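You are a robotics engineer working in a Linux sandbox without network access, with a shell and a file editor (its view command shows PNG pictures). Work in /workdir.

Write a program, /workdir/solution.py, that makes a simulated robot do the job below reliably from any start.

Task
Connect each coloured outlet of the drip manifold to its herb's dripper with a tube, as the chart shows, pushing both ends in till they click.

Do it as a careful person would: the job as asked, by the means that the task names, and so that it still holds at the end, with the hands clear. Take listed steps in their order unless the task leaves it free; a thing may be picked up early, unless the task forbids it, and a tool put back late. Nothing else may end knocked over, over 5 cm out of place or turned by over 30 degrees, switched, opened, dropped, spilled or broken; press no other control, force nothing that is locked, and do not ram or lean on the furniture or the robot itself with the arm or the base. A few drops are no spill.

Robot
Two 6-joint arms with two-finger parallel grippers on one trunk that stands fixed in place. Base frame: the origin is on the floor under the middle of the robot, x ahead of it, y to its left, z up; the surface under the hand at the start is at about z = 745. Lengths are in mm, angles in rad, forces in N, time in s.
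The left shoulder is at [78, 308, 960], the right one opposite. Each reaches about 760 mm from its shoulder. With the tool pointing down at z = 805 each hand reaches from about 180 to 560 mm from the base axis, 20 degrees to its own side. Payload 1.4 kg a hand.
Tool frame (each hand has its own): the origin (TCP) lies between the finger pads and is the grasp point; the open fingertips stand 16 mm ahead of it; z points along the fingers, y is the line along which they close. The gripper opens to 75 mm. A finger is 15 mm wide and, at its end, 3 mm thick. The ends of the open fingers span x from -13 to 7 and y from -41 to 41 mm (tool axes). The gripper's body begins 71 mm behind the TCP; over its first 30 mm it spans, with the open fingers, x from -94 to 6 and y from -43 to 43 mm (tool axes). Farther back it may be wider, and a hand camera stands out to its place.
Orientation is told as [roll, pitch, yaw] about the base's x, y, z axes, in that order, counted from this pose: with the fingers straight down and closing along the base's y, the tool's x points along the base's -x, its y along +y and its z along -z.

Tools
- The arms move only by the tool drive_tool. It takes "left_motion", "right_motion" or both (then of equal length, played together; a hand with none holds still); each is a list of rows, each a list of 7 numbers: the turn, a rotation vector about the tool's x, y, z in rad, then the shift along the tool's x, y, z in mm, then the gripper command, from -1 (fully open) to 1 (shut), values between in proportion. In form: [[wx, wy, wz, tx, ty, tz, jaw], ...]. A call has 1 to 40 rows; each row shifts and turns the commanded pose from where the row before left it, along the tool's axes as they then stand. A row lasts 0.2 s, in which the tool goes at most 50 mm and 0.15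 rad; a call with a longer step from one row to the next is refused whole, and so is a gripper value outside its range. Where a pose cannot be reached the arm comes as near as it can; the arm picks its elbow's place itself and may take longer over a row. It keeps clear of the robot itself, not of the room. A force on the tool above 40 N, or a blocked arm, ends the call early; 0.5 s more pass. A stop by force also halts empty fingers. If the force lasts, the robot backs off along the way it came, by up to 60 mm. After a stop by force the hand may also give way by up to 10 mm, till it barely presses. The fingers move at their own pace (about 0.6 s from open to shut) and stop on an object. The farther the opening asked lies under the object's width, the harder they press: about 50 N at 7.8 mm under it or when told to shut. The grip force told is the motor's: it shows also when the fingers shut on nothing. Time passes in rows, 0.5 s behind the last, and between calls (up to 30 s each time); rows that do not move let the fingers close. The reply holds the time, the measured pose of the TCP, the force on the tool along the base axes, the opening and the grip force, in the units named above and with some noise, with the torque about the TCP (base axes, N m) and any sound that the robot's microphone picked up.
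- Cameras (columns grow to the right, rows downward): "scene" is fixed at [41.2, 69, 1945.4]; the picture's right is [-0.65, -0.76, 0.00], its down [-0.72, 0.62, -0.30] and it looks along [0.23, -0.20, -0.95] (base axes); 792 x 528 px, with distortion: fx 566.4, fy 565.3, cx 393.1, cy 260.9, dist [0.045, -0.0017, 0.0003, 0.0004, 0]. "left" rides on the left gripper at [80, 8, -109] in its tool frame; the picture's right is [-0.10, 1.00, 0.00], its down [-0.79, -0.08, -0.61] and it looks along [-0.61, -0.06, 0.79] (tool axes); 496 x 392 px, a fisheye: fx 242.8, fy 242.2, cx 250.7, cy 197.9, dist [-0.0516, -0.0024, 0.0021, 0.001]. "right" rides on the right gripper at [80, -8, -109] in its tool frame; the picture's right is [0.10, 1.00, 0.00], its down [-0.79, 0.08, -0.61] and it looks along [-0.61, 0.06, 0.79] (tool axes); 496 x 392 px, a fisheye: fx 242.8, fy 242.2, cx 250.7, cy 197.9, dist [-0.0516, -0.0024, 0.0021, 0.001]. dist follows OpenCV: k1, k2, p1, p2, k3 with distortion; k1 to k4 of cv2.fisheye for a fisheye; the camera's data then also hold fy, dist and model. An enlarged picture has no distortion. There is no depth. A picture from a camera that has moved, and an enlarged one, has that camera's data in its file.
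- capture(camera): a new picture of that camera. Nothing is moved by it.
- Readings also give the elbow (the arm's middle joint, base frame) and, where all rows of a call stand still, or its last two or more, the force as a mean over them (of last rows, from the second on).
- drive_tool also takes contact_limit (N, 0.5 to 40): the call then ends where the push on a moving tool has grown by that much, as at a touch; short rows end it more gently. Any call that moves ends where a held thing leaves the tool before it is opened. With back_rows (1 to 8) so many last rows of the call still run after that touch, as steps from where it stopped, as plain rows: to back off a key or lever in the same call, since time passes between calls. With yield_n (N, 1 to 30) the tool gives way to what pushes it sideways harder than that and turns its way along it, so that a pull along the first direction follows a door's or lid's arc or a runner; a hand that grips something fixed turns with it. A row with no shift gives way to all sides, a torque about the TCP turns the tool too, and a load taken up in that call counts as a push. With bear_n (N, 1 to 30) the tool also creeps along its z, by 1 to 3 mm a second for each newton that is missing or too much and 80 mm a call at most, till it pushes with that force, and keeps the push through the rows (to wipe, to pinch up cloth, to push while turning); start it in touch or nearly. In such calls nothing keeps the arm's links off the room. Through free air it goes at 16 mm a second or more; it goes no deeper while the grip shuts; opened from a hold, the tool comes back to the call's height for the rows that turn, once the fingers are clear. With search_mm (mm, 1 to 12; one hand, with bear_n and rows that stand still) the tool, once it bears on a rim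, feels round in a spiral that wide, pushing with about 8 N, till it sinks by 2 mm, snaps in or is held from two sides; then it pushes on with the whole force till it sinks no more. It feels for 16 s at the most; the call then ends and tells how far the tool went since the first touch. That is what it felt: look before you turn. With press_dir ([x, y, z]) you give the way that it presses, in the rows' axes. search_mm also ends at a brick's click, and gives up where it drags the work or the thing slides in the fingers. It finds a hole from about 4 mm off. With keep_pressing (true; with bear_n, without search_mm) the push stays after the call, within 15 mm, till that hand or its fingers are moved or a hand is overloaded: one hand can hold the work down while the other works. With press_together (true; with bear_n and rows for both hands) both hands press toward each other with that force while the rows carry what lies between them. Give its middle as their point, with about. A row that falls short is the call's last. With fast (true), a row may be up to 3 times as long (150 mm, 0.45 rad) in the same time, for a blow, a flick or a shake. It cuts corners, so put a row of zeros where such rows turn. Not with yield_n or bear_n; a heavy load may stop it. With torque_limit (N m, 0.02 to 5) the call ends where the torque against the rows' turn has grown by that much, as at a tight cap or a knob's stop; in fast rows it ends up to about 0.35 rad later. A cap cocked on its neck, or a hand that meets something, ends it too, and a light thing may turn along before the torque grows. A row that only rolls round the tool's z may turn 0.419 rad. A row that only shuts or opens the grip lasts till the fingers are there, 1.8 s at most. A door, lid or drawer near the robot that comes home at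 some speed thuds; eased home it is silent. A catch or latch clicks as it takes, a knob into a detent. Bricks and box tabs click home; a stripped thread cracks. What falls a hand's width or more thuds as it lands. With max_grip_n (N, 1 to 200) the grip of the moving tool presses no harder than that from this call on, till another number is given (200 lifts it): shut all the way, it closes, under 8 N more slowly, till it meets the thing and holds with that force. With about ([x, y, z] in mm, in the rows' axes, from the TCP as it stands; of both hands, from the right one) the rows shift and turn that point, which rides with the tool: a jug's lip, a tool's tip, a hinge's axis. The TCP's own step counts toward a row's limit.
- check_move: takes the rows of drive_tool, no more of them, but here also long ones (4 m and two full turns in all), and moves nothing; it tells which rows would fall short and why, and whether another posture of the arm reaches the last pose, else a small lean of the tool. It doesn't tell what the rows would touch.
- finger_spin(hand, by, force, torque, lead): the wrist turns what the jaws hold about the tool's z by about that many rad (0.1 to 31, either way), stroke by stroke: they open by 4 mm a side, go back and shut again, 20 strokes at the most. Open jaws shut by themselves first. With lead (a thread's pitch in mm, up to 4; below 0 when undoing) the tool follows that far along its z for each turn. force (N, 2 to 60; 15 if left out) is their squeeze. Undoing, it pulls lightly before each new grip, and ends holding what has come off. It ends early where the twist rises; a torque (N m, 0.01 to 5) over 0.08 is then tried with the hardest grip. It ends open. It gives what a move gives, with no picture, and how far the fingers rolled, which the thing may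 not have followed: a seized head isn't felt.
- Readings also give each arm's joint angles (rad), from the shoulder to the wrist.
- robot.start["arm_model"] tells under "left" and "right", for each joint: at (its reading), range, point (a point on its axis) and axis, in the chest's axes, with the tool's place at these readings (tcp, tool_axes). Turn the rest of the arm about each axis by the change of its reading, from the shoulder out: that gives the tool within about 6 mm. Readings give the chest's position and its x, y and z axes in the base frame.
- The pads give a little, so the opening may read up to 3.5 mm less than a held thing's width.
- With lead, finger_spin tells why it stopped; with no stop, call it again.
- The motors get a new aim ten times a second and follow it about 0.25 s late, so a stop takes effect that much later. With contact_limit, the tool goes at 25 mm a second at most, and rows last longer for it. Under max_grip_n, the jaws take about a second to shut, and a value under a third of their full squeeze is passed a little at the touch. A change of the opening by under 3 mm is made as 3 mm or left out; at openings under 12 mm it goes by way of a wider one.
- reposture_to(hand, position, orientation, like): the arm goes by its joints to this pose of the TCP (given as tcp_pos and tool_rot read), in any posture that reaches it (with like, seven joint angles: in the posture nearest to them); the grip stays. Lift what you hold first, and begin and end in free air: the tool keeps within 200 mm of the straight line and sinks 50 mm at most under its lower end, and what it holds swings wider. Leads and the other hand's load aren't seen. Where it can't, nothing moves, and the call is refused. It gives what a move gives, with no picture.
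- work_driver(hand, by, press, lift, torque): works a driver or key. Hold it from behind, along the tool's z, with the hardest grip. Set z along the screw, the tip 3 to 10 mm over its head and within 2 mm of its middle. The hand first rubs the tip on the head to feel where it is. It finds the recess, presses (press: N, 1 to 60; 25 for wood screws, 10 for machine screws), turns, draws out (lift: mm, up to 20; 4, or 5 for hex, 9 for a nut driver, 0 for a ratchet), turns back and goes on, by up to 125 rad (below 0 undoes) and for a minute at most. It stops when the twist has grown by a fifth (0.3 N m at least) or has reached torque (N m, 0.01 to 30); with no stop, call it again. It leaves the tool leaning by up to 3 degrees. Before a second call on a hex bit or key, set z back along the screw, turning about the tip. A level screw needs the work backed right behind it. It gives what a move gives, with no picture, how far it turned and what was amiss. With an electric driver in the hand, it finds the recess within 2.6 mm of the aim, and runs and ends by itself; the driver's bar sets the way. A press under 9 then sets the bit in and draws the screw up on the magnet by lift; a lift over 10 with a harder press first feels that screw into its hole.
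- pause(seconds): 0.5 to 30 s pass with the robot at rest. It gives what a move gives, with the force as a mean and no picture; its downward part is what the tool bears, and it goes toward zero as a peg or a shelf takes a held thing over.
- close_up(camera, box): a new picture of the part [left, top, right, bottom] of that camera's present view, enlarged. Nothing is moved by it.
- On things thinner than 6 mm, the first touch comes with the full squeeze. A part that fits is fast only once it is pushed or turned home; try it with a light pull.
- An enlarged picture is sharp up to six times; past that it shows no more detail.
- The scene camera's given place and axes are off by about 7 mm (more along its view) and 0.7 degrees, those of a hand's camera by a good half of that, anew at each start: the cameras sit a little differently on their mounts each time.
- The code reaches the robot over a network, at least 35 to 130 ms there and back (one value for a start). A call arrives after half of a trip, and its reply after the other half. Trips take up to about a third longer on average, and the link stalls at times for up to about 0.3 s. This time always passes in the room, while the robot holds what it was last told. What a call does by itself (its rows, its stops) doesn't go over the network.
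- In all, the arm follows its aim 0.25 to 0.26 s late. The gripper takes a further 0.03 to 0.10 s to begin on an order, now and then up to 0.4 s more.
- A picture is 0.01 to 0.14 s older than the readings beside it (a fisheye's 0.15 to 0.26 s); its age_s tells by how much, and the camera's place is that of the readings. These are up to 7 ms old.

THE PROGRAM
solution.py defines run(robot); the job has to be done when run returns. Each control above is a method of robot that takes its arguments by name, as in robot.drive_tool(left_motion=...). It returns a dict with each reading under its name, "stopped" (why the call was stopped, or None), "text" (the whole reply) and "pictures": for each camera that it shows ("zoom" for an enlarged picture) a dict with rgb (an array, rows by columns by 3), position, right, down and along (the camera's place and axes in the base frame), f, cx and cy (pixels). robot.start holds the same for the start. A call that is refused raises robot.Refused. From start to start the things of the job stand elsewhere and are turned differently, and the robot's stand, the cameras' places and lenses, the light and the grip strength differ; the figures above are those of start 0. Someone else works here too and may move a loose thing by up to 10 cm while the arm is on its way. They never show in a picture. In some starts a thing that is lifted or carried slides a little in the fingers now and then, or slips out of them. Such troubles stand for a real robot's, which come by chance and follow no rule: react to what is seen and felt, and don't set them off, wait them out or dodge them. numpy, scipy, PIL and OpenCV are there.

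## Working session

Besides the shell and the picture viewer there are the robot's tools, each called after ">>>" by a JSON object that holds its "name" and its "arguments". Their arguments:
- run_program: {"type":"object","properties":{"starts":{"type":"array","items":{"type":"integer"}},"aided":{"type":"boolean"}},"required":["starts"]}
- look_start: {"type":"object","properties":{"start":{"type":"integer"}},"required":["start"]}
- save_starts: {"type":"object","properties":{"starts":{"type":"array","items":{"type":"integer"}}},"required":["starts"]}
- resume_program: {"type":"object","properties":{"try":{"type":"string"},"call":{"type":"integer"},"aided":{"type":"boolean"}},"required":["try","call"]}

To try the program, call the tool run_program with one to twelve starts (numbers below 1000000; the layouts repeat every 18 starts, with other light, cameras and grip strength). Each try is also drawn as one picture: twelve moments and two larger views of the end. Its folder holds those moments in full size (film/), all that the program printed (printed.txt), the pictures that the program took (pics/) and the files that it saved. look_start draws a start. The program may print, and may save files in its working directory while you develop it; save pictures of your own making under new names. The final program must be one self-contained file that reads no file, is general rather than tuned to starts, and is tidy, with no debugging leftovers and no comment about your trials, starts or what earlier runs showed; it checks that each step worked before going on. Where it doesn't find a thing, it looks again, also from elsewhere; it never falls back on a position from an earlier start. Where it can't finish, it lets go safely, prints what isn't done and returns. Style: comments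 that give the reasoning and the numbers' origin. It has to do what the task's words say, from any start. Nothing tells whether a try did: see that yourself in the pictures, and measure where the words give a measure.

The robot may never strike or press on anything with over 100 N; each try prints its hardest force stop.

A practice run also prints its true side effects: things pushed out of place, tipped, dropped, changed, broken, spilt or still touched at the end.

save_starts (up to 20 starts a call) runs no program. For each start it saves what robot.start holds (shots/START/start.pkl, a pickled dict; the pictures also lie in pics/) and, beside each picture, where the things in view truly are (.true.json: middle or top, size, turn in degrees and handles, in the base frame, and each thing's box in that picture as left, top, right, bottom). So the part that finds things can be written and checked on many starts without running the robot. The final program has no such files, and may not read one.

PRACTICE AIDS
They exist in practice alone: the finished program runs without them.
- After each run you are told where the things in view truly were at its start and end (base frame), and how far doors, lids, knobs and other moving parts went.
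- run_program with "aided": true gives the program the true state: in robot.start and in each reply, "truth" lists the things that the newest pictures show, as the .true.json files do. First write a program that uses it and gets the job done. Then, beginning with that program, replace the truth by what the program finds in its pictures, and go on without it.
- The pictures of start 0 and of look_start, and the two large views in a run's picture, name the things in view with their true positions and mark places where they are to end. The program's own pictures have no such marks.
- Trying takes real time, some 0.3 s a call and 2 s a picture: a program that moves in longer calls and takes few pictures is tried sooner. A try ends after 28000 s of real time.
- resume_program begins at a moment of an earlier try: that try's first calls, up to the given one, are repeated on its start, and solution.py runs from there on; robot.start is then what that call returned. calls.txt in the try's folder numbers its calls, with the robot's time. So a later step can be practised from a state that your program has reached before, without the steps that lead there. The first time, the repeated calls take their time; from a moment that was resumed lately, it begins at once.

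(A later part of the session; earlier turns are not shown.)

```bash
cd /workdir; cat src/i_steps.py src/g_room.py
```

```text
# ---------------------------------------------------------------- travelling, looking and taking

CLEAR_HEIGHT = TABLE + 250      # over the arches of plugged tubes


class Handling:
    """Travelling, looking, and taking and putting down connectors."""

    def __init__(self, robot):
        self.robot, self.arms = robot, [Arm(robot, hand) for hand in HANDS]
        self.room, self.working = None, None
        self.loose = []          # connectors of loose tubes, as last seen
        self.held = None         # the connector in the working hand, in tool axes
        self.attempt = None      # the tool pose that is to be avoided for a while if the present step fails

    @property
    def rig(self):
        return self.room.calibration.rig()

    def note_failure(self):
        self.room.failures += [self.attempt] if self.attempt else []
        self.attempt = None

    def above(self, arm, pose, height):
        """The pose lifted to about this height. As far as the arm needs it, the fingers tip outward, and failing that
        the pose stays lower or comes nearer."""
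        q, out = arm.joints_for(pose), unit((pose(WRIST) - arm.kin.base) * [1, 1, 0])
        least = 0.06 if q is None else np.clip(arm.kin.margin(q) - 0.01, 0.02, 0.06)
        options = itertools.product(np.arange(0, 73, 6) * DEG, range(0, 181, 30), (0, 30, 60, 100, -30))
        for tip, lower, nearer in sorted(options, key=lambda o: o[0] / (65 * DEG) + o[1] / 30 + abs(o[2]) / 28):
            high = Pose([*(pose.t - nearer * out)[:2], max(height - lower, pose.t[2])], rot(cross(out, UP) * tip) @ pose.R)
            if arm.margin(high) > least and self.room.posture_cost(arm, arm.joints_for(high)) < 1.5:
                return high
        return pose

    def lift(self, arm, by):
        arm.move(self.above(arm, arm.pose, arm.pose.t[2] + by), speed=15, free=False)

    def travel(self, arm, goal, height=CLEAR_HEIGHT):
        """Up, over and down to the goal. The other arm is parked first."""
        if self.working not in (None, arm):
            self.park(self.working)
        self.working = arm
        near = norm((goal.t - arm.pose.t)[:2]) < 60 and norm(rotvec(goal.R.T @ arm.pose.R)) < 0.8
        arm.move(*([] if near else [self.above(arm, arm.pose, height), self.above(arm, goal, height)]), goal)

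    def park(self, arm):
        arm.move(self.above(arm, arm.pose, CLEAR_HEIGHT), Pose(*arm.kin.pose(PARKED)))
        self.working = None

    def look_at(self, target, yaw, distance=260., arm=None):
        """A picture of this place from near this yaw, with the calibration refreshed by it, and the arm that took it."""
        likeliest = arm or self.arms[int(target[1] < 0)]
        poses = []
        for turn, lean, more in itertools.product(np.arange(-100, 101, 20) * DEG, np.arange(-20, 41, 10) * DEG, (0, 50)):
            R = tool_axes(yaw + turn, lean)      # the target shows beside the fingers
            poses.append(((turn / (60 * DEG)) ** 2 + ((lean + 10 * DEG) / (35 * DEG)) ** 2 + more / 100,
                          Pose(target - R @ (likeliest.mount.t + (distance + more) * unit([-0.2, 0, 1])), R)))
        for arm in sorted(self.arms, key=lambda other: other is not likeliest):
            in_view = lambda pose: 3 * (body_distance(np.linspace(pose(arm.mount.t), target, 24)).min() < 5)
            pose = cheapest(poses, lambda pose: self.room.cost(arm, pose, 75., spare=12), in_view)[1]
            if pose:
                arm.jaw = JAW_OPEN
                self.travel(arm, pose)
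                view = arm.look()
                r = arm.sight_rig(view)
                note('zone', view, rig=r)  #dbg
                return arm, view
        raise Trouble('there is no pose to look from')

    def connectors_in(self, arm, view, wanted):
        """The connectors in this picture that are not plugged in; wanted tests a rough position beforehand."""
        plugs, fits = [placed(self.rig(SOCKETS[i]), -UP) for i in self.room.filled], []
        for spot in teal_spots(view):
            at_spot = lambda c: norm(view.project(middle_of(c)) - spot) < 7 * view.pixels_per_mm(c.t)
            if any(map(at_spot, plugs + distinct(view, fits))):
                continue
            connector, merit = connector_on_table(view, spot)
            if wanted(connector.t) and merit > 0.15:
                zoom = arm.look_closely(middle_of(connector), 45)
                new = [(c, merit) for c, merit in fits_in(zoom, arm.hides()) if merit > 0.45 and zoom.shows(c([TIP, TAIL])).all()]
                fits += [(lowered(view, c) if is_clear(self.room, c) else c, merit) for c, merit in new]
                note('zoom', zoom, conns=distinct(zoom, new))  #dbg
        return distinct(view, fits, plugs)

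    def see_resting(self, arm, connector):
        """A close look at a connector that should still be about where it was."""
        view = arm.look_closely(connector([TIP, TAIL]), 22)
        change = lambda c: norm(c.t - connector.t) / 100 + min(angle_between(c.z, connector.z) / 3, 0.3)
        found, merit = max(fits_in(view, arm.hides(), [connector]), key=lambda fit: fit[1] - change(fit[0]))
        note('rest', view, conn=found, tool=arm.pose, w=arm.width); print(f'  rest q {merit:.2f} tilt {tilt_of(found) / DEG:.0f} az {azimuth_of(found.z) / DEG:.0f}', self.rig.inverse()(found([0, 0, -10])), self.robot.near(found.t))  #dbg
        is_plug = any(norm(found.t - self.rig(SOCKETS[i])) < 12 and tilt_of(found) < 25 * DEG for i in self.room.filled)
        if merit < 0.3 or norm(found.t - connector.t) > 45 or is_plug:
            raise Trouble('the connector is not where it was seen')
        return found

    def see_held(self, arm, guesses, top=None):
        """Looks how the connector sits in the hand. Returns the picture, which also shows a socket's top if given."""
        if arm.width < 9:
            raise Trouble('the connector is not in the hand')
        points = (arm.pose @ guesses[0])([TIP, TAIL])
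        view = arm.look_closely(points if top is None else np.vstack([points, top, top - UP * 14]), 9)
        # A socket's hole looks just like the tip, so the tip counts only while it is seen well beside that.
        with_tip = top is None or angle_between(points[0] - view.position, top - view.position) > 3.5 * DEG
        held, quality = fit_held(view, arm.pose, guesses, arm.hides(), with_tip)
        c = arm.pose @ held; print(f'  held slant {slant_of(held) / DEG:.1f} lat {held.z[1] / DEG:.1f} face', held.t, f'over {overhang_of(held):.1f} q {quality:.2f} tilt {tilt_of(c) / DEG:.1f} w {arm.width}', self.robot.near(c.t))  #dbg
        if top is None or quality < 0.3: note('held', view, conn=c, tool=arm.pose, w=arm.width)  #dbg
        if quality < 0.25 and top is None:
            raise Trouble('the connector cannot be seen in the hand')
        self.held = held if quality > 0.3 else guesses[0]      # at a socket, another tube may cover it
        return view

    def reach_for(self, arm, connector, grasp):
        """Brings the open fingers down around a connector. The hand may nudge the tube on the way, so it looks again.

        A connector that lies flat is only held well if the fingertips press on the table.
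        """
        lead = np.zeros(3)
        for lift in (12, 5, 5):
            pose = grasp_pose(connector, grasp)
            arm.settle(raised(pose, lift), 1.5)
            down = Pose(pose.t + lead - UP, pose.R)
            arm.move(down, down, speed=8, free=False, force=-UP * 3. * (shallowness(connector, grasp) > 0.1), at=PINCH)
            lead += 0.7 * np.clip(pose(PINCH) - arm.pose(PINCH), -4, 4) * [1, 1, 0]
            connector = self.see_resting(arm, connector)
            miss = grasp_pose(connector, grasp)(PINCH) - arm.pose(PINCH)
            print(f'  miss {miss @ connector.z:.1f}', miss @ pose.R, arm.force)  #dbg
            if abs(miss @ connector.z) < 2 + 6 * (grasp.back > BODY_LENGTH) and norm(miss) < 4.5 + grasp.back / 16:
                break
        if norm(miss) > 8 + grasp.back / 16:
            raise Trouble('the hand does not get down to the connector')
        return connector

    def take(self, arm, connector, for_plugging=True, is_meant=None):
        """Picks up a connector that was seen a moment ago; unless it is for plugging, any hold will do.

        is_meant tests, from close by, that it is the right one.
        """
        grasp = None
        for height in (60., 22.):
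            grasp = (best_grasp if for_plugging else any_grasp)(self.room, arm, connector)[1] or grasp
            if grasp is None:
                raise Trouble('the connector cannot be reached')
            h = Pose(0 * UP, grasp.R).inverse() @ connector; print(f'  grasp slant {slant_of(h) / DEG:.0f} twist {h.z[1] / DEG:.0f} roll {grasp.R[2, 1] / DEG:.0f} lean {lean_of(grasp.R) / DEG:.0f} open {grasp.opening:.0f} back {grasp.back:.0f}')  #dbg
            self.attempt, arm.jaw = grasp_pose(connector, grasp), jaw_for(grasp.opening)
            self.travel(arm, self.above(arm, self.attempt, self.attempt.t[2] + height))
            connector = self.see_resting(arm, connector)
            if is_meant and not is_meant(connector):
                self.loose.append(connector)
                raise Trouble('this connector belongs to another tube')
        for slack in range(3):
            connector = self.reach_for(arm, connector, grasp)
            seen = arm.pose.inverse() @ connector
            guesses = [held_as(slant_of(seen) + off * DEG, overhang_of(seen)) for off in (0, 10, -10)]
            arm.grip(JAW_SHUT, max_grip_n=200 if grasp.back < BODY_LENGTH else 25)
            self.held = guesses[0]
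            if for_plugging and abs(arm.width - HELD_WIDTH) < 2:      # else a tube lies between pad and connector
                self.see_held(arm, guesses)
            fitting = abs(arm.width - HELD_WIDTH) < 2 and (holds_well(self.held, slack) or not for_plugging)
            if fitting or (grasp.back > BODY_LENGTH and 1.5 < arm.width < 7):
                self.attempt = None
                return self.lift(arm, 35)
            say('  REGRASP', arm.width, self.robot.n)  #dbg
            self.held = None
            arm.grip(jaw_for(grasp.opening))
            connector = self.see_resting(arm, connector)
        raise Trouble('the fingers get no good hold')

    def let_go(self, arm):
        self.held = None
        arm.grip(jaw_for(26))
        self.lift(arm, 60)

    def lower_toward(self, arm, goal, azimuth, reach):
        """Carries a loose tube to the goal so that it trails from there toward the azimuth.

        The hanging end is set down up to reach mm away, a bit too far, and drawn in: that leaves the tube straight.
        The tube has to leave the hand well off the vertical meanwhile, or it may flop to any side.
        """
        slant, leaving = abs(slant_of(self.held)) / DEG, -held_as(leaving_slant(self.held)).z
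        R = goal.R @ rot(EY * max(0., lean_of(goal.R) - max(leaving_slant(self.held) - 55 * DEG, 0)))
        # So far the hanging end is out and down from the hand; a part of the tube lies between the fingers.
        hangs_out, hangs_down = np.interp(slant, [30, 75], [100, 150]), np.interp(slant, [20, 75], [210, 250])
        options = []
        for out in np.arange(reach, 100, -20):
            most = np.arccos(np.clip((FRONT - self.rig.inverse()(goal.t)[0]) / out, -1, 1))      # to stay over the table
            spot = np.array([*(goal.t + out * heading(np.clip(wrap(azimuth), -most, most)))[:2], TABLE + hangs_down - 40])
            far = Pose(spot, R)
            for _ in range(3):
                far = self.above(arm, Pose(spot - hangs_out * unit(far.R @ leaving * [1, 1, 0]), R), spot[2] + 60)
            launch = far.R @ leaving * [1, 1, 0]
            miss = norm((far.t + hangs_out * unit(launch) - spot)[:2])
            cost = (reach - out) / 60 + miss / 25 + 2 * (norm(launch) < 0.4)
            options.append((cost, far))
            if cost < (reach - out) / 60 + 0.2:
                break
        far = cheapest(options, lambda pose: 0.1 * self.room.posture_cost(arm, arm.joints_for(pose)))[1] \
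            or self.above(arm, Pose(goal.t, R), TABLE + hangs_down)
        way = self.rig.inverse()(np.linspace(arm.pose.t, far.t, 12))
        height = TABLE + hangs_down + (230 if chord_distance(way, self.room.arches).min() < 110 else 90)
        say(f'  lower out {out:.0f} height {height - TABLE:.0f} far', self.rig.inverse()(far.t), f'launch {norm(launch):.2f} {azimuth_of(launch) / DEG:.0f}')  #dbg
        arm.move(self.above(arm, arm.pose, height), self.above(arm, far, height), speed=30)
        arm.move(far, speed=15)
        self.robot.pause(seconds=1.)      # the tube stops swinging
        self.robot.hanging(arm)  #dbg
        halfway = Pose(goal.t + 0.4 * (far.t - goal.t) * [1, 1, 0], R)
        arm.move(self.above(arm, halfway, goal.t[2] + 65), raised(goal, 15), goal, speed=20)

    def swing(self, arm, first, goal):
        """Carries the free end of a tube that is plugged in at first to the goal, over the arches.

        The higher the hand goes, the nearer it has to stay to the plug, or the tube would pull on that.
        """
        anchor = self.rig(SOCKETS[first] + UP * BODY_LENGTH)

        def aloft(pose, within, height):
            out = (pose.t - anchor) * [1, 1, 0]
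            nearer = Pose(pose.t - unit(out) * max(0., norm(out) - within), pose.R)
            return self.above(arm, nearer if arm.margin(nearer) > 0.02 else pose, anchor[2] + height)

        way = self.rig.inverse()(np.linspace(arm.pose.t, goal.t, 12))
        within, height = (115, 170) if chord_distance(way, self.room.arches).min() < 30 else (150, 120)
        rising = lambda pose: [self.above(arm, pose, TABLE + 105)] if pose.t[2] < TABLE + 80 else []      # past the planter
        arm.move(*rising(arm.pose), aloft(arm.pose, 185, 85), aloft(arm.pose, within, height), aloft(goal, within, height),
                 aloft(goal, 185, 85), *rising(goal), speed=25)
        arm.move(goal, speed=18)


# ---------------------------------------------------------------- what the hand has to keep clear of

@functools.lru_cache
def hand_shape(opening):
    """Balls (centre in tool axes, radius) that outline the hand, so close that no socket fits between them.

    The fingers' outline was measured in pictures; the body's size is the data sheet's.
    """
    back = lambda z: np.interp(z, [-53, 16], [-94, -8])
    outline = [(x, z) for z in np.linspace(16, -53, 6) for x in np.linspace(back(z), 7, 2 - int(back(z) / 16))[1:]] \
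        + [(back(z), z) for z in np.linspace(16, -53, 14)]
    fingers = [[x, side * (opening / 2 + finger_thickness(z)), z, 0] for side in (-1, 1) for x, z in outline]
    body = [[x, y, z, 0] for x in np.linspace(-94, 6, 7) for y in np.linspace(-43, 43, 6) for z in (-71, -101)
            if z == -71 or abs(y) == 43 or x in (-94, 6)]
    camera = [[20, 0, -108, 8], [40, 0, -108, 8], [60, 0, -110, 8], [86, 0, -122, 20]]
    wrist = [[-44, 0, -125, 35], [*WRIST, 40]]
    balls = np.array(fingers + body + camera + wrist, float)
    return balls[:, :3], balls[:, 3]


SIGHT_LINE = np.linspace([80, 0, -109], [8, 0, 28], 6)      # from the camera to a held connector's tip


def outside(*excess):
    """Distance to a box or cylinder from how far a point exceeds it in each of its directions; negative inside."""
    excess = np.array(np.broadcast_arrays(*excess))
    return np.linalg.norm(np.maximum(excess, 0), axis=0) + np.minimum(excess.max(0), 0)


def between(value, low, high):
    return np.maximum(low - value, value - high)


def body_distance(points):
    """Distance to the robot's base plate and the arms' columns, sized by where check_move stops the hand."""
    x, y, z = points.T
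    plate = outside(x - 163, np.abs(y) - 441, between(z, 809, 859))
    from_axis = np.hypot(x - 60, np.abs(y) - 300)
    return np.min([plate, outside(from_axis - 110, between(z, 830, 868)), outside(from_axis - 64, between(z, 830, 985))], 0)


def rig_distance(points, filled, spared=None):
    """Distance of points in the rig's frame to manifold, planter, plants, plugs and all sockets but the spared one."""
    x, y, z = points.T
    pipe = outside(np.hypot(x, z - 24) - np.where(np.abs(y) > 193, 17.5, 14.5), between(y, -232, 262))
    feet = outside(np.abs(x) - 31, between(np.abs(y), 193, 215), z - 8)
    walls = np.maximum(between(x, 72, 232), np.abs(y) - 275)
    planter = np.minimum(outside(walls, z - 70), outside(between(walls, -10, 0), z - 80))
    plants = outside(between(x, 162, 232), np.abs(y) - 255, z - 148)
    apart = np.hypot(x - SOCKETS[:, :1], y - SOCKETS[:, 1:2])
    sockets = outside(apart - 12.3, z - SOCKETS[:, 2:])[np.arange(len(SOCKETS)) != spared]
    plugs = outside(apart - BODY_RADIUS, z - SOCKETS[:, 2:] - BODY_LENGTH)[sorted(filled)]
    return np.min([pipe, feet, planter, plants, *sockets, *plugs], 0)


def chart_distance(points):
    """Distance of points in the chart's frame to its board and the stand behind that."""
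    return outside((points - DOTS[0]) @ cross(CHART_DOWN, CHART_RIGHT), between(points[:, 1], -300, 130), points[:, 2] - 275)


def arch_distance(points, pair):
    """Distance of points in the rig's frame to where the arch between two plugs may be, or the room under it.

    The tube leaves both plugs straight up, but the arch may lean to either side, mostly by less than 25 degrees.
    """
    a, b = SOCKETS[list(pair)] + UP * BODY_LENGTH
    span, along = norm((b - a)[:2]), unit((b - a) * [1, 1, 0])
    s = np.linspace(0, 1, 20)
    blend, rise = s * s * (3 - 2 * s), 215 - 0.55 * norm(b - a)
    x, z = (points - a) @ along, points[:, 2]
    height = np.interp(x, span * blend, a[2] + (b[2] - a[2]) * blend + 3 * s * (1 - s) * rise)
    sway = np.tan(25 * DEG) * np.clip(z - np.interp(x, [0, span], [a[2], b[2]]), 0, 0.75 * rise)
    return outside(np.abs((points - a) @ cross(UP, along)) - sway, between(x, 0, span), z - height)


def chord_distance(points, pairs):
    """Level distance of points in the rig's frame to the nearest line between the sockets of one of the pairs."""
    lines = [np.linspace(*SOCKETS[list(pair), :2], 12) for pair in pairs] or [np.full((1, 2), 1e4)]
    return np.linalg.norm(np.atleast_2d(points)[:, None, :2] - np.vstack(lines), axis=2).min(1)


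def tightness(value, least, ample):
    """A cost: nothing from ample on, 1 at least, and prohibitive below that."""
    return np.inf if value < least else (max(ample - value, 0) / (ample - least)) ** 2


class Room:
    """What stands on the table, and what it costs an arm to take a pose among it."""

    def __init__(self, calibration):
        self.calibration = calibration
        self.chart = None       # its pose in the rig's frame
        self.tubes = {}         # for each pair of the chart, the sockets in which its tube is plugged so far
        self.failures = []      # tool poses in which something has just gone wrong

    @property
    def filled(self):
        return set().union(*self.tubes.values())

    @property
    def arches(self):
        return [ends for ends in self.tubes.values() if len(ends) == 2]

    def is_joined(self, pair):
        return self.tubes[pair] == set(pair)

    def with_tube(self, pair, *ends):
        """The room as it will be with the pair's tube plugged in at these sockets."""
        room = copy.copy(self)
        room.tubes = {**self.tubes, pair: set(ends)}
        return room

    def empty(self, socket):
        for ends in self.tubes.values():
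            ends.discard(socket)

    def free_sockets(self):
        return sorted(set(range(len(SOCKETS))) - self.filled)

    def posture_cost(self, arm, q):
        """Nearness of these joint readings to the joints' limits and to the robot's body, which it avoids as if the
        fingers were wide open."""
        cost = tightness(arm.kin.margin(q), 0.02, 0.2) if q is not None else np.inf
        if cost < np.inf:
            centres, radii = hand_shape(75.)
            tcp, R, joints, _ = arm.kin.chain(q)
            clear = body_distance(np.vstack([centres @ R.T + tcp, joints[3]])) - np.r_[radii, 40]
            cost += tightness(clear.min(), 2, 16)
        return cost

    def arch_cost(self, placement, opening):
        """The fingers may push an arch aside. But the camera's stalk would hook it, and it may hide the socket."""
        centres, radii = hand_shape(opening)
        points = placement(np.vstack([centres, SIGHT_LINE]))
        clear = np.min([arch_distance(points, pair) for pair in self.arches], 0) - np.r_[radii, [0] * len(SIGHT_LINE)]
        among, in_sight = np.split(np.clip((15 - clear) / 25, 0, 1), [len(centres)])
        camera = centres[:, 0] > 10
        return 3 * among[~camera].mean() + 5 * among[camera].max() ** 2 + 1.5 * in_sight.mean()

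    def cost(self, arm, pose, opening, socket=None, spare=0.):
        """At a socket the fingertips' place is known best, so there they may come nearer to things than the rest."""
        cost = self.posture_cost(arm, arm.joints_for(pose))
        if cost < np.inf:
            centres, radii = hand_shape(opening)
            placement = self.calibration.rig().inverse() @ pose
            points = placement(centres)
            clear = rig_distance(points, self.filled, socket) + (1 if socket is None else 5) * (centres[:, 2] > 0)
            if self.chart:
                clear = np.minimum(clear, chart_distance(self.chart.inverse()(points)) - 15)
            cost += 2 * tightness((clear - radii).min() - spare, 3, 14)
            cost += tightness((points[:, 2] - radii)[centres[:, 2] < -20].min(), 6, 24)
            cost += self.arch_cost(placement, opening) if self.arches and cost < np.inf else 0
            for other in self.failures:
                cost += 1.5 * (norm(pose.t - other.t) < 40) * np.exp(-(norm(rotvec(pose.R.T @ other.R)) / 0.45) ** 2)
        return cost
```

```bash
cd /workdir; for s in 104 107 103; do echo == $s; grep -n "press\|snap\|plugged\|AGAIN\|TROUBLE" runs/043_start$s/dbg.txt | cut -c1-110; done | head -220; cat res.py
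```

```text
== 104
34:  press 15.0 [ 1.2  0.6 12.7] None
35:  press 22.0 [ 0.3 -0.7 20.8] None
36:  press 29.0 [ 1.3 -0.2 23.6] None
37:     # 86 ['heard=snap']
38:  press 35.0 [ 1.7 -1.2 30.1] None
41:  plugged 13 n=88 t=156.9
71:  press 15.0 [ 1.7 -1.9 11.5] None
72:     # 138 ['heard=snap']
73:  press 22.0 [ 3.1 -0.1 18. ] None
76:  plugged 11 n=140 t=221.0
91:  press 15.0 [-0.4  1.1 11.4] None
92:     # 173 ['heard=snap']
93:  press 22.0 [-2.   1.5 16.4] None
96:  plugged 2 n=175 t=267.1
128:  press 15.0 [-0.2 -0.8 12.7] None
129:     # 227 ['heard=snap']
130:  press 22.0 [ 1.7  1.4 18.2] None
133:  plugged 12 n=229 t=359.9
154:  AGAIN the connector does not turn in the fingers 267
179:  press 15.0 [ 1.   0.4 10.8] None
180:     # 310 ['heard=snap']
181:  press 22.0 [ 1.2  1.3 14.5] None
184:  plugged 6 n=312 t=461.8
217:  press 15.0 [ 2.5 -0.2 13.4] None
218:  press 22.0 [ 1.4 -1.  20.3] None
219:  press 29.0 [ 2.4 -0.5 23.9] None
220:  press 35.0 [ 2.   0.5 33.7] None
221:  AGAIN the connector does not click 370
233:  press 15.0 [ 1.4 -0.9 13.6] None
234:  press 22.0 [ 0.  -0.5 19.4] None
235:  press 29.0 [ 2.8 -0.6 25.4] None
236:  press 35.0 [ 2.9 -0.7 34.1] None
237:  AGAIN the connector does not click 392
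249:  press 15.0 [ 2.3 -0.7 13.8] None
250:     # 411 ['heard=snap']
251:  press 22.0 [ 3.  -0.8 15.7] None
254:  plugged 13 n=413 t=594.0
295:  AGAIN the connector does not turn in the fingers 476
320:  press 15.0 [ 1.3  0.2 11.9] None
321:     # 523 ['heard=snap']
322:  press 22.0 [ 2.   1.1 14. ] None
325:  plugged 5 n=525 t=728.0
363:  press 15.0 [-0.3  0.  12.5] None
364:     # 580 ['heard=snap']
365:  press 22.0 [ 1.8 -2.1 19.6] None
368:  plugged 8 n=582 t=814.7
406:  press 15.0 [-0.1  1.9 13.3] None
407:     # 647 ['heard=snap']
408:  press 22.0 [ 0.3  2.4 19.7] None
411:  plugged 10 n=649 t=909.4
426:  press 15.0 [ 0.9  1.5 10.7] None
427:  press 22.0 [ 0.5  2.4 15.2] None
428:     # 681 ['heard=snap']
429:  press 29.0 [ 0.   2.4 23.5] None
432:  plugged 4 n=683 t=953.6
467:  press 15.0 [ 1.5  0.1 12.8] None
468:     # 740 ['heard=snap']
469:  press 22.0 [ 1.8 -1.6 19.4] None
472:  plugged 7 n=742 t=1045.2
516:  press 15.0 [ 0.3 -0.2 14.7] None
517:     # 820 ['heard=snap']
518:  press 22.0 [ 0.6 -1.1 19.6] None
521:  plugged 9 n=822 t=1144.0
544:  press 15.0 [ 1.4  1.4 11.5] None
545:     # 872 ['heard=snap']
546:  press 22.0 [ 1.9  3.5 16.1] None
549:  plugged 3 n=874 t=1216.4
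593:  press 15.0 [ 0.   1.4 13.1] None
594:     # 978 ['heard=snap']
595:  press 22.0 [ 1.5  0.1 20.2] None
598:  plugged 7 n=980 t=1399.2
622:  AGAIN the connector does not turn in the fingers 1018
643:  press 15.0 [ 0.6  0.9 13.2] None
644:     # 1057 ['heard=snap']
645:  press 22.0 [ 0.2  0.8 18. ] None
648:  plugged 0 n=1059 t=1499.5
663:  press 15.0 [-2.5  1.6 12.4] None
664:     # 1088 ['heard=snap']
665:  press 22.0 [-0.2 -1.4 19.1] None
668:  plugged 8 n=1090 t=1537.3
711:  press 15.0 [-0.3  0.  13.3] None
712:     # 1156 ['heard=snap']
713:  press 22.0 [ 0.1  2.2 19.1] None
716:  plugged 7 n=1158 t=1637.3
772:  press 15.0 [ 0.   0.7 13.7] None
773:     # 1242 ['heard=snap']
774:  press 22.0 [-0.1  0.4 19.2] None
777:  plugged 1 n=1244 t=1744.8
== 107
33:  press 15.0 [ 0.   0.2 12.8] None
34:  press 22.0 [-1.9  0.5 18. ] None
35:  press 29.0 [ 0.   0.7 23.6] None
36:     # 86 ['heard=snap']
37:  press 35.0 [ 1.   0.1 29.5] None
40:  plugged 13 n=88 t=155.6
68:  press 15.0 [-0.6  1.  13.1] None
69:     # 137 ['heard=snap']
70:  press 22.0 [ 0.3  1.1 17.8] None
73:  plugged 11 n=139 t=222.1
92:  press 15.0 [-0.3 -1.1 12. ] None
93:  press 22.0 [ 2.6  0.2 17.4] None
94:     # 174 ['heard=snap']
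95:  press 29.0 [ 2.9  1.6 25. ] None
98:  plugged 2 n=176 t=274.9
136:  press 15.0 [ 0.9  0.5 11.1] None
137:  press 22.0 [ 2.2  0.7 20.5] None
138:  press 29.0 [ 1.7  0.7 25. ] None
139:  press 35.0 [ 1.9  0.3 33.5] None
140:  AGAIN the connector does not click 231
152:  press 15.0 [ 1.2 -0.7 13.8] None
153:     # 250 ['heard=snap']
154:  press 22.0 [ 2.3  0.  21. ] None
157:  plugged 12 n=252 t=377.2
195:  press 15.0 [ 1.3 -0.6 10.5] None
196:     # 308 ['heard=snap']
197:  press 22.0 [ 1.3  1.2 13.6] None
200:  plugged 6 n=310 t=450.6
237:  press 15.0 [ 1.1 -0.3 11.6] None
238:  press 22.0 [ 0.5 -0.5 17.6] None
239:     # 366 ['heard=snap']
240:  press 29.0 [ 0.8 -0.1 24.4] None
243:  plugged 13 n=368 t=543.9
272:  press 15.0 [0.  0.2 9.5] None
273:  press 22.0 [ 1.8 -0.6 16.6] None
274:     # 421 ['heard=snap']
275:  press 29.0 [ 0.5  0.3 23.1] None
278:  plugged 5 n=423 t=615.3
310:  press 15.0 [-1.   0.6 13. ] None
311:     # 477 ['heard=snap']
312:  press 22.0 [-0.5  0.5 19.7] None
315:  plugged 8 n=479 t=697.2
367:  press 15.0 [ 0.1  0.3 13. ] None
368:     # 568 ['heard=snap']
369:  press 22.0 [-0.7  1.4 17.5] None
372:  plugged 10 n=570 t=813.1
391:  press 15.0 [ 1.9  1.3 12. ] None
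392:  press 22.0 [-0.1  2.  16. ] None
393:     # 601 ['heard=snap']
394:  press 29.0 [ 1.5  2.1 21.6] None
397:  plugged 4 n=603 t=861.5
432:  press 15.0 [ 0.3  0.6 13.7] None
433:     # 659 ['heard=snap']
434:  press 22.0 [ 2.1 -0.4 20.8] None
437:  plugged 7 n=661 t=936.0
467:  press 15.0 [-1.2  2.8 13.3] None
468:     # 715 ['heard=snap']
469:  press 22.0 [-0.1  0.9 20.9] None
472:  plugged 9 n=717 t=1009.2
487:  press 15.0 [ 0.8 -0.9 13.1] None
488:     # 749 ['heard=snap']
489:  press 22.0 [-0.2 -0.3 19.3] None
492:  plugged 3 n=751 t=1058.5
527:  press 15.0 [-0.7  0.  13.7] None
528:     # 808 ['heard=snap']
529:  press 22.0 [-0.1 -1.4 19. ] None
532:  plugged 0 n=810 t=1137.0
564:  press 15.0 [-0.4  1.2 13.3] None
565:     # 860 ['heard=snap']
566:  press 22.0 [-0.2  0.9 18.9] None
569:  plugged 8 n=862 t=1199.4
601:  press 15.0 [ 0.2  1.1 14.8] None
602:     # 916 ['heard=snap']
603:  press 22.0 [ 0.2  2.4 19.7] None
606:  plugged 7 n=918 t=1280.7
642:  press 15.0 [-0.7 -1.1 14.4] None
643:     # 971 ['heard=snap']
644:  press 22.0 [-1.2  1.7 17.5] None
647:  plugged 1 n=973 t=1357.6
== 103
37:  press 15.0 [-1.5 -0.7 12.4] None
38:     # 97 ['heard=snap']
39:  press 22.0 [ 2.1 -0.6 19.1] None
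42:  plugged 13 n=99 t=168.0
72:  press 15.0 [ 0.   0.8 13.1] None
73:     # 154 ['heard=snap']
74:  press 22.0 [ 2.4  3.2 21.2] None
77:  plugged 11 n=156 t=239.7
104:  press 15.0 [-1.5 -5.9 13.9] None
105:     # 203 ['heard=snap']
106:  press 22.0 [ 1.7  0.1 20.7] None
109:  plugged 2 n=205 t=306.6
145:  press 15.0 [-0.7 -0.7 14.1] None
146:     # 268 ['heard=snap']
147:  press 22.0 [ 0.5  0.1 18.9] None
150:  plugged 6 n=270 t=393.9
181:  press 15.0 [ 1.4 -0.3 13.9] None
182:     # 322 ['heard=snap']
183:  press 22.0 [-2.9  0.  19.9] None
186:  plugged 12 n=324 t=454.9
228:  press 15.0 [ 0.5  1.5 13.8] None
229:     # 389 ['heard=snap']
230:  press 22.0 [ 1.3  1.6 19.2] None
233:  plugged 13 n=391 t=560.5
268:  press 15.0 [ 0.4  0.5 15.2] None
269:     # 448 ['heard=snap']
270:  press 22.0 [ 0.6 -0.8 19.5] None
273:  plugged 5 n=450 t=631.0
307:  press 15.0 [-0.9  1.5 12.8] None
308:     # 506 ['heard=snap']
309:  press 22.0 [ 2.4  0.3 20.5] None
312:  plugged 7 n=508 t=705.0
349:  press 15.0 [ 3.2 -1.2 12.9] None
350:     # 571 ['heard=snap']
351:  press 22.0 [ 1.6 -0.6 18.7] None
354:  plugged 10 n=573 t=783.8
369:  press 15.0 [ 0.9 -1.6 13.6] None
370:     # 605 ['heard=snap']
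371:  press 22.0 [ 1.7 -0.1 18.8] None
374:  plugged 4 n=607 t=830.6
408:  press 15.0 [ 0.9 -0.2 14.3] None
409:     # 663 ['heard=snap']
410:  press 22.0 [ 0.8  0.7 18.3] None
413:  plugged 7 n=665 t=900.9
454:  press 15.0 [ 1.3 -0.3 13. ] None
455:     # 730 ['heard=snap']
456:  press 22.0 [ 0.6 -0.4 19.7] None
459:  plugged 9 n=732 t=988.4
478:  press 15.0 [ 0.4  0.2 13.4] None
479:     # 766 ['heard=snap']
# python res.py RUN:START CALL body.py  -> solution.py that resumes with the job's state as J
exec(open('/workdir/dev.py').read()); exec(open('/workdir/src/z_dbg.py').read())
import base64, zlib, copy
r,N,body=sys.argv[1],int(sys.argv[2]),sys.argv[3]
cache=f'/workdir/v/snap_{r}_{N}.pkl'
if os.path.exists(cache): st,S=pickle.load(open(cache,'rb'))
else:
    L=log(r); st=L[0][2]
    if os.path.exists(rundir(r)+'/snaps.pkl'):
        S=pickle.loads(pickle.load(open(rundir(r)+'/snaps.pkl','rb'))[N])
        if not st: st=start(int(rundir(r).split('start')[1].split('_')[0]))
    else:
        class R: pass
        rb=R(); rb.start=st; rb.n=N; J=Job(rb); NT={n:(t,v,k) for t,n,v,k in notes(r,lambda x:x[1]<=N and x[0] in('survey','zone','rig','both'),raw=True)}
        first=[v for v in NT.values() if v[2].get('rig')][0][2]['rig']; J.room=Room(Calibration(Pose([*first.t[:2],TABLE]))); lags={a:[] for a in J.arms}
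        for a in J.arms: a.calibration=J.room.calibration
        for n in range(1,N+1):
            name,k,rep=L[n]
            for a in J.arms:
                if a.hand+'_motion' in k:
                    J.working=a; a.take_readings(rep)
                    for row in k[a.hand+'_motion']: a.aim=a.aim@Pose(row[3:6],rot(np.array(row[:3]))); a.jaw=row[6]
                    sh=re.search(r'short by ([\d.]+) mm', rep['text'])
                    if rep['stopped'] or (sh and float(sh[1])>0): a.aim=a.read
                    elif sh: a.aim=Pose(a.aim.t,a.read.R)
                    elif norm(a.force)<2.5: lags[a].append(a.kin.joints(a.aim.t,a.aim.R)-a.q)
            if n in NT and NT[n][2].get('rig'):
                t,d,kk=NT[n]; a=J.working
                if t=='both': J.held=kk['tool'].inverse()@kk['conn']; continue
                v=mkview(d); f=locate_rig(v,kk['rig'],2,0.5,None)
                if f: J.room.calibration.learn(a,f[0].inverse()@Pose(v.position,v.axes),f[2])
        for a in J.arms: a.droop=np.median(lags[a][-14:],0); a.clicks=a.pops=0
        rb.box=[k['box'] for name,k,_ in L if name=='close_up' and k['camera']=='scene'][0]
        S=snap(J)
    st={k:v for k,v in st.items() if k!='truth'}; st['pictures']={k:dict(p,rgb=p['rgb'].shape) for k,p in st['pictures'].items()}
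    pickle.dump((st,S),open(cache,'wb'))
blob=base64.b85encode(zlib.compress(pickle.dumps((st,S)))).decode()
src=''.join(open(f).read() for f in sorted(glob.glob('/workdir/src/[a-z]_*.py')))
open('/workdir/solution.py','w').write(src+f'''
MAX_TROUBLES=8
def run(robot):
    import base64, zlib
    robot=Spy(robot); J=restore(robot,*pickle.loads(zlib.decompress(base64.b85decode({blob!r}))))
    try: body(J,J.working,robot)
    except Enough: pass
    finally: save_log()
'''+open(body).read())
```

```bash
cd /workdir; sed -n 22,42p runs/043_start104/dbg.txt | cut -c1-170; echo; sed -n 205,256p runs/043_start104/dbg.txt | cut -c1-170; echo; sed -n 22,41p runs/043_start107/dbg.txt | cut -c1-170; echo;  sed -n 124,158p runs/043_start107/dbg.txt | cut -c1-170; cat dev.py | head -60
```

```text
  held slant 29.9 lat -0.1 face [ 6.9  1.  25.2] over 18.9 q 0.98 tilt 7.6 w 12.9 None
     socket q 0.98 [ 0.8 -1.  -1.1] tip [15.5  1.6  9.1]
  carry 13 yaw -100 az -115 lean 30 n=70 
  held slant 29.5 lat 0.0 face [ 6.9  1.  25.6] over 19.2 q 0.76 tilt 0.6 w 12.9 None
     socket q 0.98 [ 1.5 -2.  -1.3] tip [-1.6 -0.5 18.3]
  held slant 26.2 lat 0.1 face [ 7.1  1.  24.6] over 18.5 q 0.76 tilt 3.6 w 12.9 None
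     socket q 0.97 [ 1.3 -2.1 -1.7] tip [-0.2  0.8  8.6]
  entry drop 0.0 None
  held slant 26.0 lat 0.3 face [ 7.2  1.2 24.2] over 18.2 q 0.82 tilt 0.7 w 12.9 None
     socket q 0.89 [ 0.4 -1.6 -2.2] tip [0.5 9.5 0.3]
  touch: top-tip [-1.  -9.5 -0. ] moved [-0.9  0.6 -0.4] None
  entry drop 3.1 None
  press 15.0 [ 1.2  0.6 12.7] None
  press 22.0 [ 0.3 -0.7 20.8] None
  press 29.0 [ 1.3 -0.2 23.6] None
     # 86 ['heard=snap']
  press 35.0 [ 1.7 -1.2 30.1] None
  held slant 25.6 lat 0.1 face [ 7.2  1.3 24.5] over 18.4 q 0.75 tilt 1.0 w 12.9 None
     socket q 0.77 [ 1.  -2.2 -1.7] tip [-0.2 -0.1 -8.9]
  plugged 13 n=88 t=156.9
  candidates [(7.2, -54, -460, 6), (3.2, 272, -354, 6), (7.6, 52, -310, 6), (0.1, 44, -429, 7), (2.4, 382, -306, 6)]

     socket q 0.97 [ 0.1  0.2 -0.4] tip [15.2  4.6  7.4]
  carry 13 yaw -110 az -120 lean 19 n=347 
  lower out 300 height 440 far [  -5.4 -384.2  228.7] launch 0.82 -109
  held slant 18.8 lat 0.1 face [ 2.2  0.9 29.4] over 21.3 q 0.72 tilt 0.4 w 12.9 None
     socket q 0.68 [ 0.7 -0.7 -1.9] tip [ 0.9  6.1 19.4]
  held slant 15.6 lat -0.2 face [ 3.1  0.5 27.7] over 20.0 q 0.75 tilt 3.3 w 12.9 None
     socket q 0.71 [ 0.3 -1.3 -2.2] tip [-1.1  4.7  9.8]
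  entry drop 0.0 None
  held slant 14.9 lat -0.1 face [ 3.3  0.6 27. ] over 19.4 q 0.78 tilt 0.9 w 12.9 None
     socket q 0.63 [-0.4 -2.  -3.4] tip [-1.3  7.5  2.2]
  touch: top-tip [-0.7 -7.6 -0. ] moved [-0.2  0.9  0.6] None
  entry drop 3.5 None
  press 15.0 [ 2.5 -0.2 13.4] None
  press 22.0 [ 1.4 -1.  20.3] None
  press 29.0 [ 2.4 -0.5 23.9] None
  press 35.0 [ 2.   0.5 33.7] None
  AGAIN the connector does not click 370
  held slant 14.0 lat 0.5 face [ 3.7  0.8 25.7] over 18.3 q 0.73 tilt 2.0 w 12.9 None
  carry 13 yaw -110 az -120 lean 14 n=374 
  held slant 14.6 lat -0.1 face [ 3.7  0.5 26.8] over 19.3 q 0.84 tilt 1.0 w 12.9 None
     socket q 0.77 [ 0.4 -1.9 -2.6] tip [-2.2 -3.1 16.1]
  held slant 14.7 lat -0.2 face [ 3.5  0.6 26.9] over 19.4 q 0.78 tilt 0.2 w 12.9 None
     socket q 0.74 [ 0.5 -2.  -2.7] tip [-0.1  0.7  7.3]
  entry drop 0.0 None
  held slant 14.1 lat -0.2 face [ 3.3  0.1 26.9] over 19.4 q 0.70 tilt 0.8 w 12.9 None
     socket q 0.69 [-0.6 -1.8 -3.3] tip [-0.2  7.4  2.4]
  touch: top-tip [-1.9 -7.5 -0. ] moved [-0.5  2.2  1.9] None
  entry drop 3.1 None
  press 15.0 [ 1.4 -0.9 13.6] None
  press 22.0 [ 0.  -0.5 19.4] None
  press 29.0 [ 2.8 -0.6 25.4] None
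  press 35.0 [ 2.9 -0.7 34.1] None
  AGAIN the connector does not click 392
  held slant 13.9 lat 0.4 face [ 4.   0.7 26. ] over 18.6 q 0.71 tilt 1.8 w 12.9 None
  carry 13 yaw -90 az -115 lean 14 n=396 
  held slant 19.1 lat -0.4 face [ 1.4  0.6 29.7] over 21.3 q 0.88 tilt 5.5 w 12.9 None
     socket q 0.97 [ 1.6 -2.4 -2.4] tip [-0.5 -0.3 15.1]
  held slant 20.1 lat -0.2 face [ 1.6  0.9 30.8] over 22.3 q 0.83 tilt 1.2 w 12.9 None
     socket q 0.95 [ 1.8 -1.5 -2. ] tip [1.6 0.4 5.1]
  entry drop 0.0 None
  held slant 21.8 lat -0.3 face [ 1.3  0.8 32.2] over 23.3 q 0.76 tilt 1.5 w 12.9 None
     socket q 0.86 [ 0.6 -1.  -3.2] tip [ 1.   7.3 -1.6]
  touch: top-tip [ 0.8 -7.2 -0. ] moved [-1.1 -0.5 -2.1] None
  entry drop 3.2 None
  press 15.0 [ 2.3 -0.7 13.8] None
     # 411 ['heard=snap']
  press 22.0 [ 3.  -0.8 15.7] None
  held slant 15.8 lat 1.3 face [ 5.   0.5 23.1] over 16.1 q 0.71 tilt 6.4 w 12.9 None
     socket q 0.76 [ 1.4 -1.4 -1.8] tip [-4.6 -0.1 -5. ]
  plugged 13 n=413 t=594.0
  candidates [(0.5, 53, -445, 5)]
 E2 right 418 landed 229 err 1 tilt 60 askew -22 cost 5.6

     socket q 0.99 [-0.7 -1.  -1.5] tip [14.2  2.3  7.6]
  carry 13 yaw -110 az -120 lean 22 n=67 
  held slant 20.7 lat 0.5 face [ 3.5  0.7 26.7] over 19.1 q 0.91 tilt 1.5 w 12.6 None
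     socket q 0.98 [ 0.3 -1.6 -1.4] tip [-2.7  0.6 18.5]
  held slant 18.2 lat 0.6 face [ 4.2  0.8 24.9] over 17.7 q 0.87 tilt 2.8 w 12.6 None
     socket q 0.97 [ 0.4 -1.9 -1.7] tip [-1.7 -0.4  8.7]
  entry drop 0.0 None
  held slant 18.2 lat 1.4 face [ 5.5  0.5 22. ] over 15.4 q 0.82 tilt 0.8 w 12.6 None
     socket q 0.89 [ 0.4 -1.7 -3. ] tip [-1.8  5.5  3.9]
  touch: top-tip [-1.9 -5.5 -0. ] moved [0.5 1.7 0.3] None
  entry drop 3.0 None
  press 15.0 [ 0.   0.2 12.8] None
  press 22.0 [-1.9  0.5 18. ] None
  press 29.0 [ 0.   0.7 23.6] None
     # 86 ['heard=snap']
  press 35.0 [ 1.   0.1 29.5] None
  held slant 15.6 lat 0.3 face [ 2.8  0.5 23.4] over 15.9 q 0.91 tilt 2.6 w 12.6 None
     socket q 0.80 [ 0.1 -2.3 -1.5] tip [-2.6 -0.1 -6.8]
  plugged 13 n=88 t=155.6
  candidates [(4.0, 298, -405, 6), (6.6, -42, -441, 6), (0.1, 40, -430, 8), (2.0, -2, -291, 9)]

  entry drop 0.0 None
  held slant 14.2 lat -0.0 face [ 3.7  0.5 25.3] over 17.9 q 0.84 tilt 0.4 w 12.6 None
     socket q 0.88 [ 0.5 -2.5 -3.2] tip [-0.7  6.1  3. ]
  touch: top-tip [-1.8 -6.1 -0. ] moved [0.9 2.3 1.3] None
  entry drop -0.0 None
  held slant 14.0 lat -0.1 face [ 3.6  0.3 25.3] over 17.9 q 0.89 tilt 0.3 w 12.6 None
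     socket q 0.85 [ 0.  -1.3 -2.8] tip [-0.9  2.2  2.7]
  touch: top-tip [-1.3 -2.3 -0. ] moved [-0.6  0.9  0.1] None
  entry drop 2.1 None
  held slant 13.3 lat -0.3 face [ 3.6  0.3 24.3] over 16.9 q 0.90 tilt 0.9 w 12.6 None
     socket q 0.81 [-0.3 -1.7 -2.7] tip [-2.1 -0.2  1.4]
  touch: top-tip [-0.9 -0.1  2.1] moved [-0.3 -0.2  0.4] None
  press 15.0 [ 0.9  0.5 11.1] None
  press 22.0 [ 2.2  0.7 20.5] None
  press 29.0 [ 1.7  0.7 25. ] None
  press 35.0 [ 1.9  0.3 33.5] None
  AGAIN the connector does not click 231
  held slant 14.1 lat -0.1 face [ 3.5  0.7 24.8] over 17.4 q 0.81 tilt 0.7 w 12.6 None
  carry 12 yaw -100 az -110 lean 14 n=235 
  held slant 17.9 lat -0.5 face [ 2.6  0.5 27.3] over 19.5 q 0.88 tilt 3.8 w 12.6 None
     socket q 0.98 [ 1.  -2.2 -2. ] tip [-1.4 -1.4 16.5]
  held slant 18.8 lat -0.4 face [ 2.8  0.3 28.1] over 20.3 q 0.78 tilt 1.0 w 12.6 None
     socket q 0.95 [ 1.2 -0.6 -2.1] tip [2.1 0.5 6.4]
  entry drop 0.0 None
  held slant 19.2 lat -0.2 face [ 2.   0.5 29.2] over 21.0 q 0.90 tilt 0.9 w 12.6 None
     socket q 0.88 [ 0.2 -0.3 -2.9] tip [ 1.   8.7 -0.3]
  touch: top-tip [-0.7 -8.7 -0. ] moved [-0.9  0.9 -0.3] None
  entry drop 3.2 None
  press 15.0 [ 1.2 -0.7 13.8] None
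     # 250 ['heard=snap']
  press 22.0 [ 2.3  0.  21. ] None
  held slant 19.1 lat -0.3 face [ 2.4  0.2 28.3] over 20.3 q 0.82 tilt 0.7 w 12.6 None
     socket q 0.81 [ 0.5 -0.9 -1.5] tip [-0.5 -0.1 -9.6]
  plugged 12 n=252 t=377.2
  candidates [(2.4, 314, -277, 6), (5.8, -27, -290, 6), (0.1, 10, -357, 7)]
import sys,glob,json,pickle,time,os
for _f in sorted(glob.glob('/workdir/src/[a-y]_*.py')): exec(compile(open(_f).read(),_f,'exec'))
np.set_printoptions(precision=2, suppress=True, linewidth=170)
from mont import mont
def start(s): return pickle.load(open(f'/workdir/shots/{s}/start.pkl','rb'))
def rundir(r):
    if r=='last': return sorted(glob.glob('/workdir/runs/*'))[-1]
    r=str(r); a,_,b=r.partition(':'); return sorted(glob.glob(f'/workdir/runs/{int(a):03d}_start{b or chr(42)}'))[0]
def loadpic(f):
    c=json.load(open(f[:-4]+'.json'))
    for k in ('position','right','down','along','dist'):
        if k in c: c[k]=np.array(c[k],float)
    c['rgb']=np.array(Image.open(f).convert('RGB')); return c
def pic(r,n,cam=''): return loadpic(glob.glob(f'{rundir(r)}/pics/{n:03d}_{cam}*.png')[0])
def truth(s):
    C={}
    for f in glob.glob(f'/workdir/shots/{s}/pics/*.true.json'):
        for t in json.load(open(f))['things']:
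            if t['name']=='tube connector': C[tuple(t['centre'])]=t['yaw']
    return C
def log(r): return pickle.load(open(rundir(r)+'/log.pkl','rb'))
def rpy2R(r): return Rotation.from_euler('xyz', r).as_matrix() @ np.diag([-1.,1,-1])
def draw(v, things, s=2):
    im = cv2.resize(v.rgb, None, fx=s, fy=s, interpolation=cv2.INTER_CUBIC)
    for X, col in things:
        for u in v.project(X).reshape(-1,2):
            if np.all(np.abs(u)<3000): cv2.circle(im, (int(round((u[0] + .5) * s * 4 - 2)), int(round((u[1] + .5) * s * 4 - 2))), 4, col, -1, cv2.LINE_AA, 2)
    return im
def mkview(d):
    v=View.__new__(View); v.__dict__=dict(d); v.rgb=cv2.imdecode(d['rgb'],1); v.soft=cv2.GaussianBlur(v.rgb.astype(np.float32),(0,0),0.7); return v
def notes(r,want=None,raw=False):
    out=[]
    for tag,n,d,k in pickle.load(open(rundir(r)+'/notes.pkl','rb')):
        if want and not want((tag,n)): continue
        v=d if raw else mkview(d)
        out.append((tag,n,v,{a:(Pose(*b) if isinstance(b,tuple) and len(b)==2 and np.shape(b[1])==(3,3) else b) for a,b in k.items()}))
    return out
def show_note(nt,s=1):
    tag,n,v,k=nt; th=[]
    if k.get('conn') is not None: th+=[(g[0][g[2]>0],(255,0,255)) for g in connector_outline()(v,k['conn'])]+[(k['conn']([[0,0,10]]),(255,255,0))]
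    for c in k.get('conns',[]): th+=[(g[0][g[2]>0],(255,0,255)) for g in connector_outline()(v,Pose(*c))]
    if k.get('rig') is not None: X=rig_outline(range(14))(v,k['rig'])[0][0]; th.append((X[v.shows(X)],(0,255,0)))
    if k.get('tool') is not None: th.append((k['tool']([[5,sg*k.get('w',13)/2,z] for sg in(-1,1) for z in(16,8,0)]),(255,128,0)))
    im=draw(v,th,s); cv2.putText(im,f'{n} {tag}',(4,22),0,0.8,(255,255,0),2); return im
```

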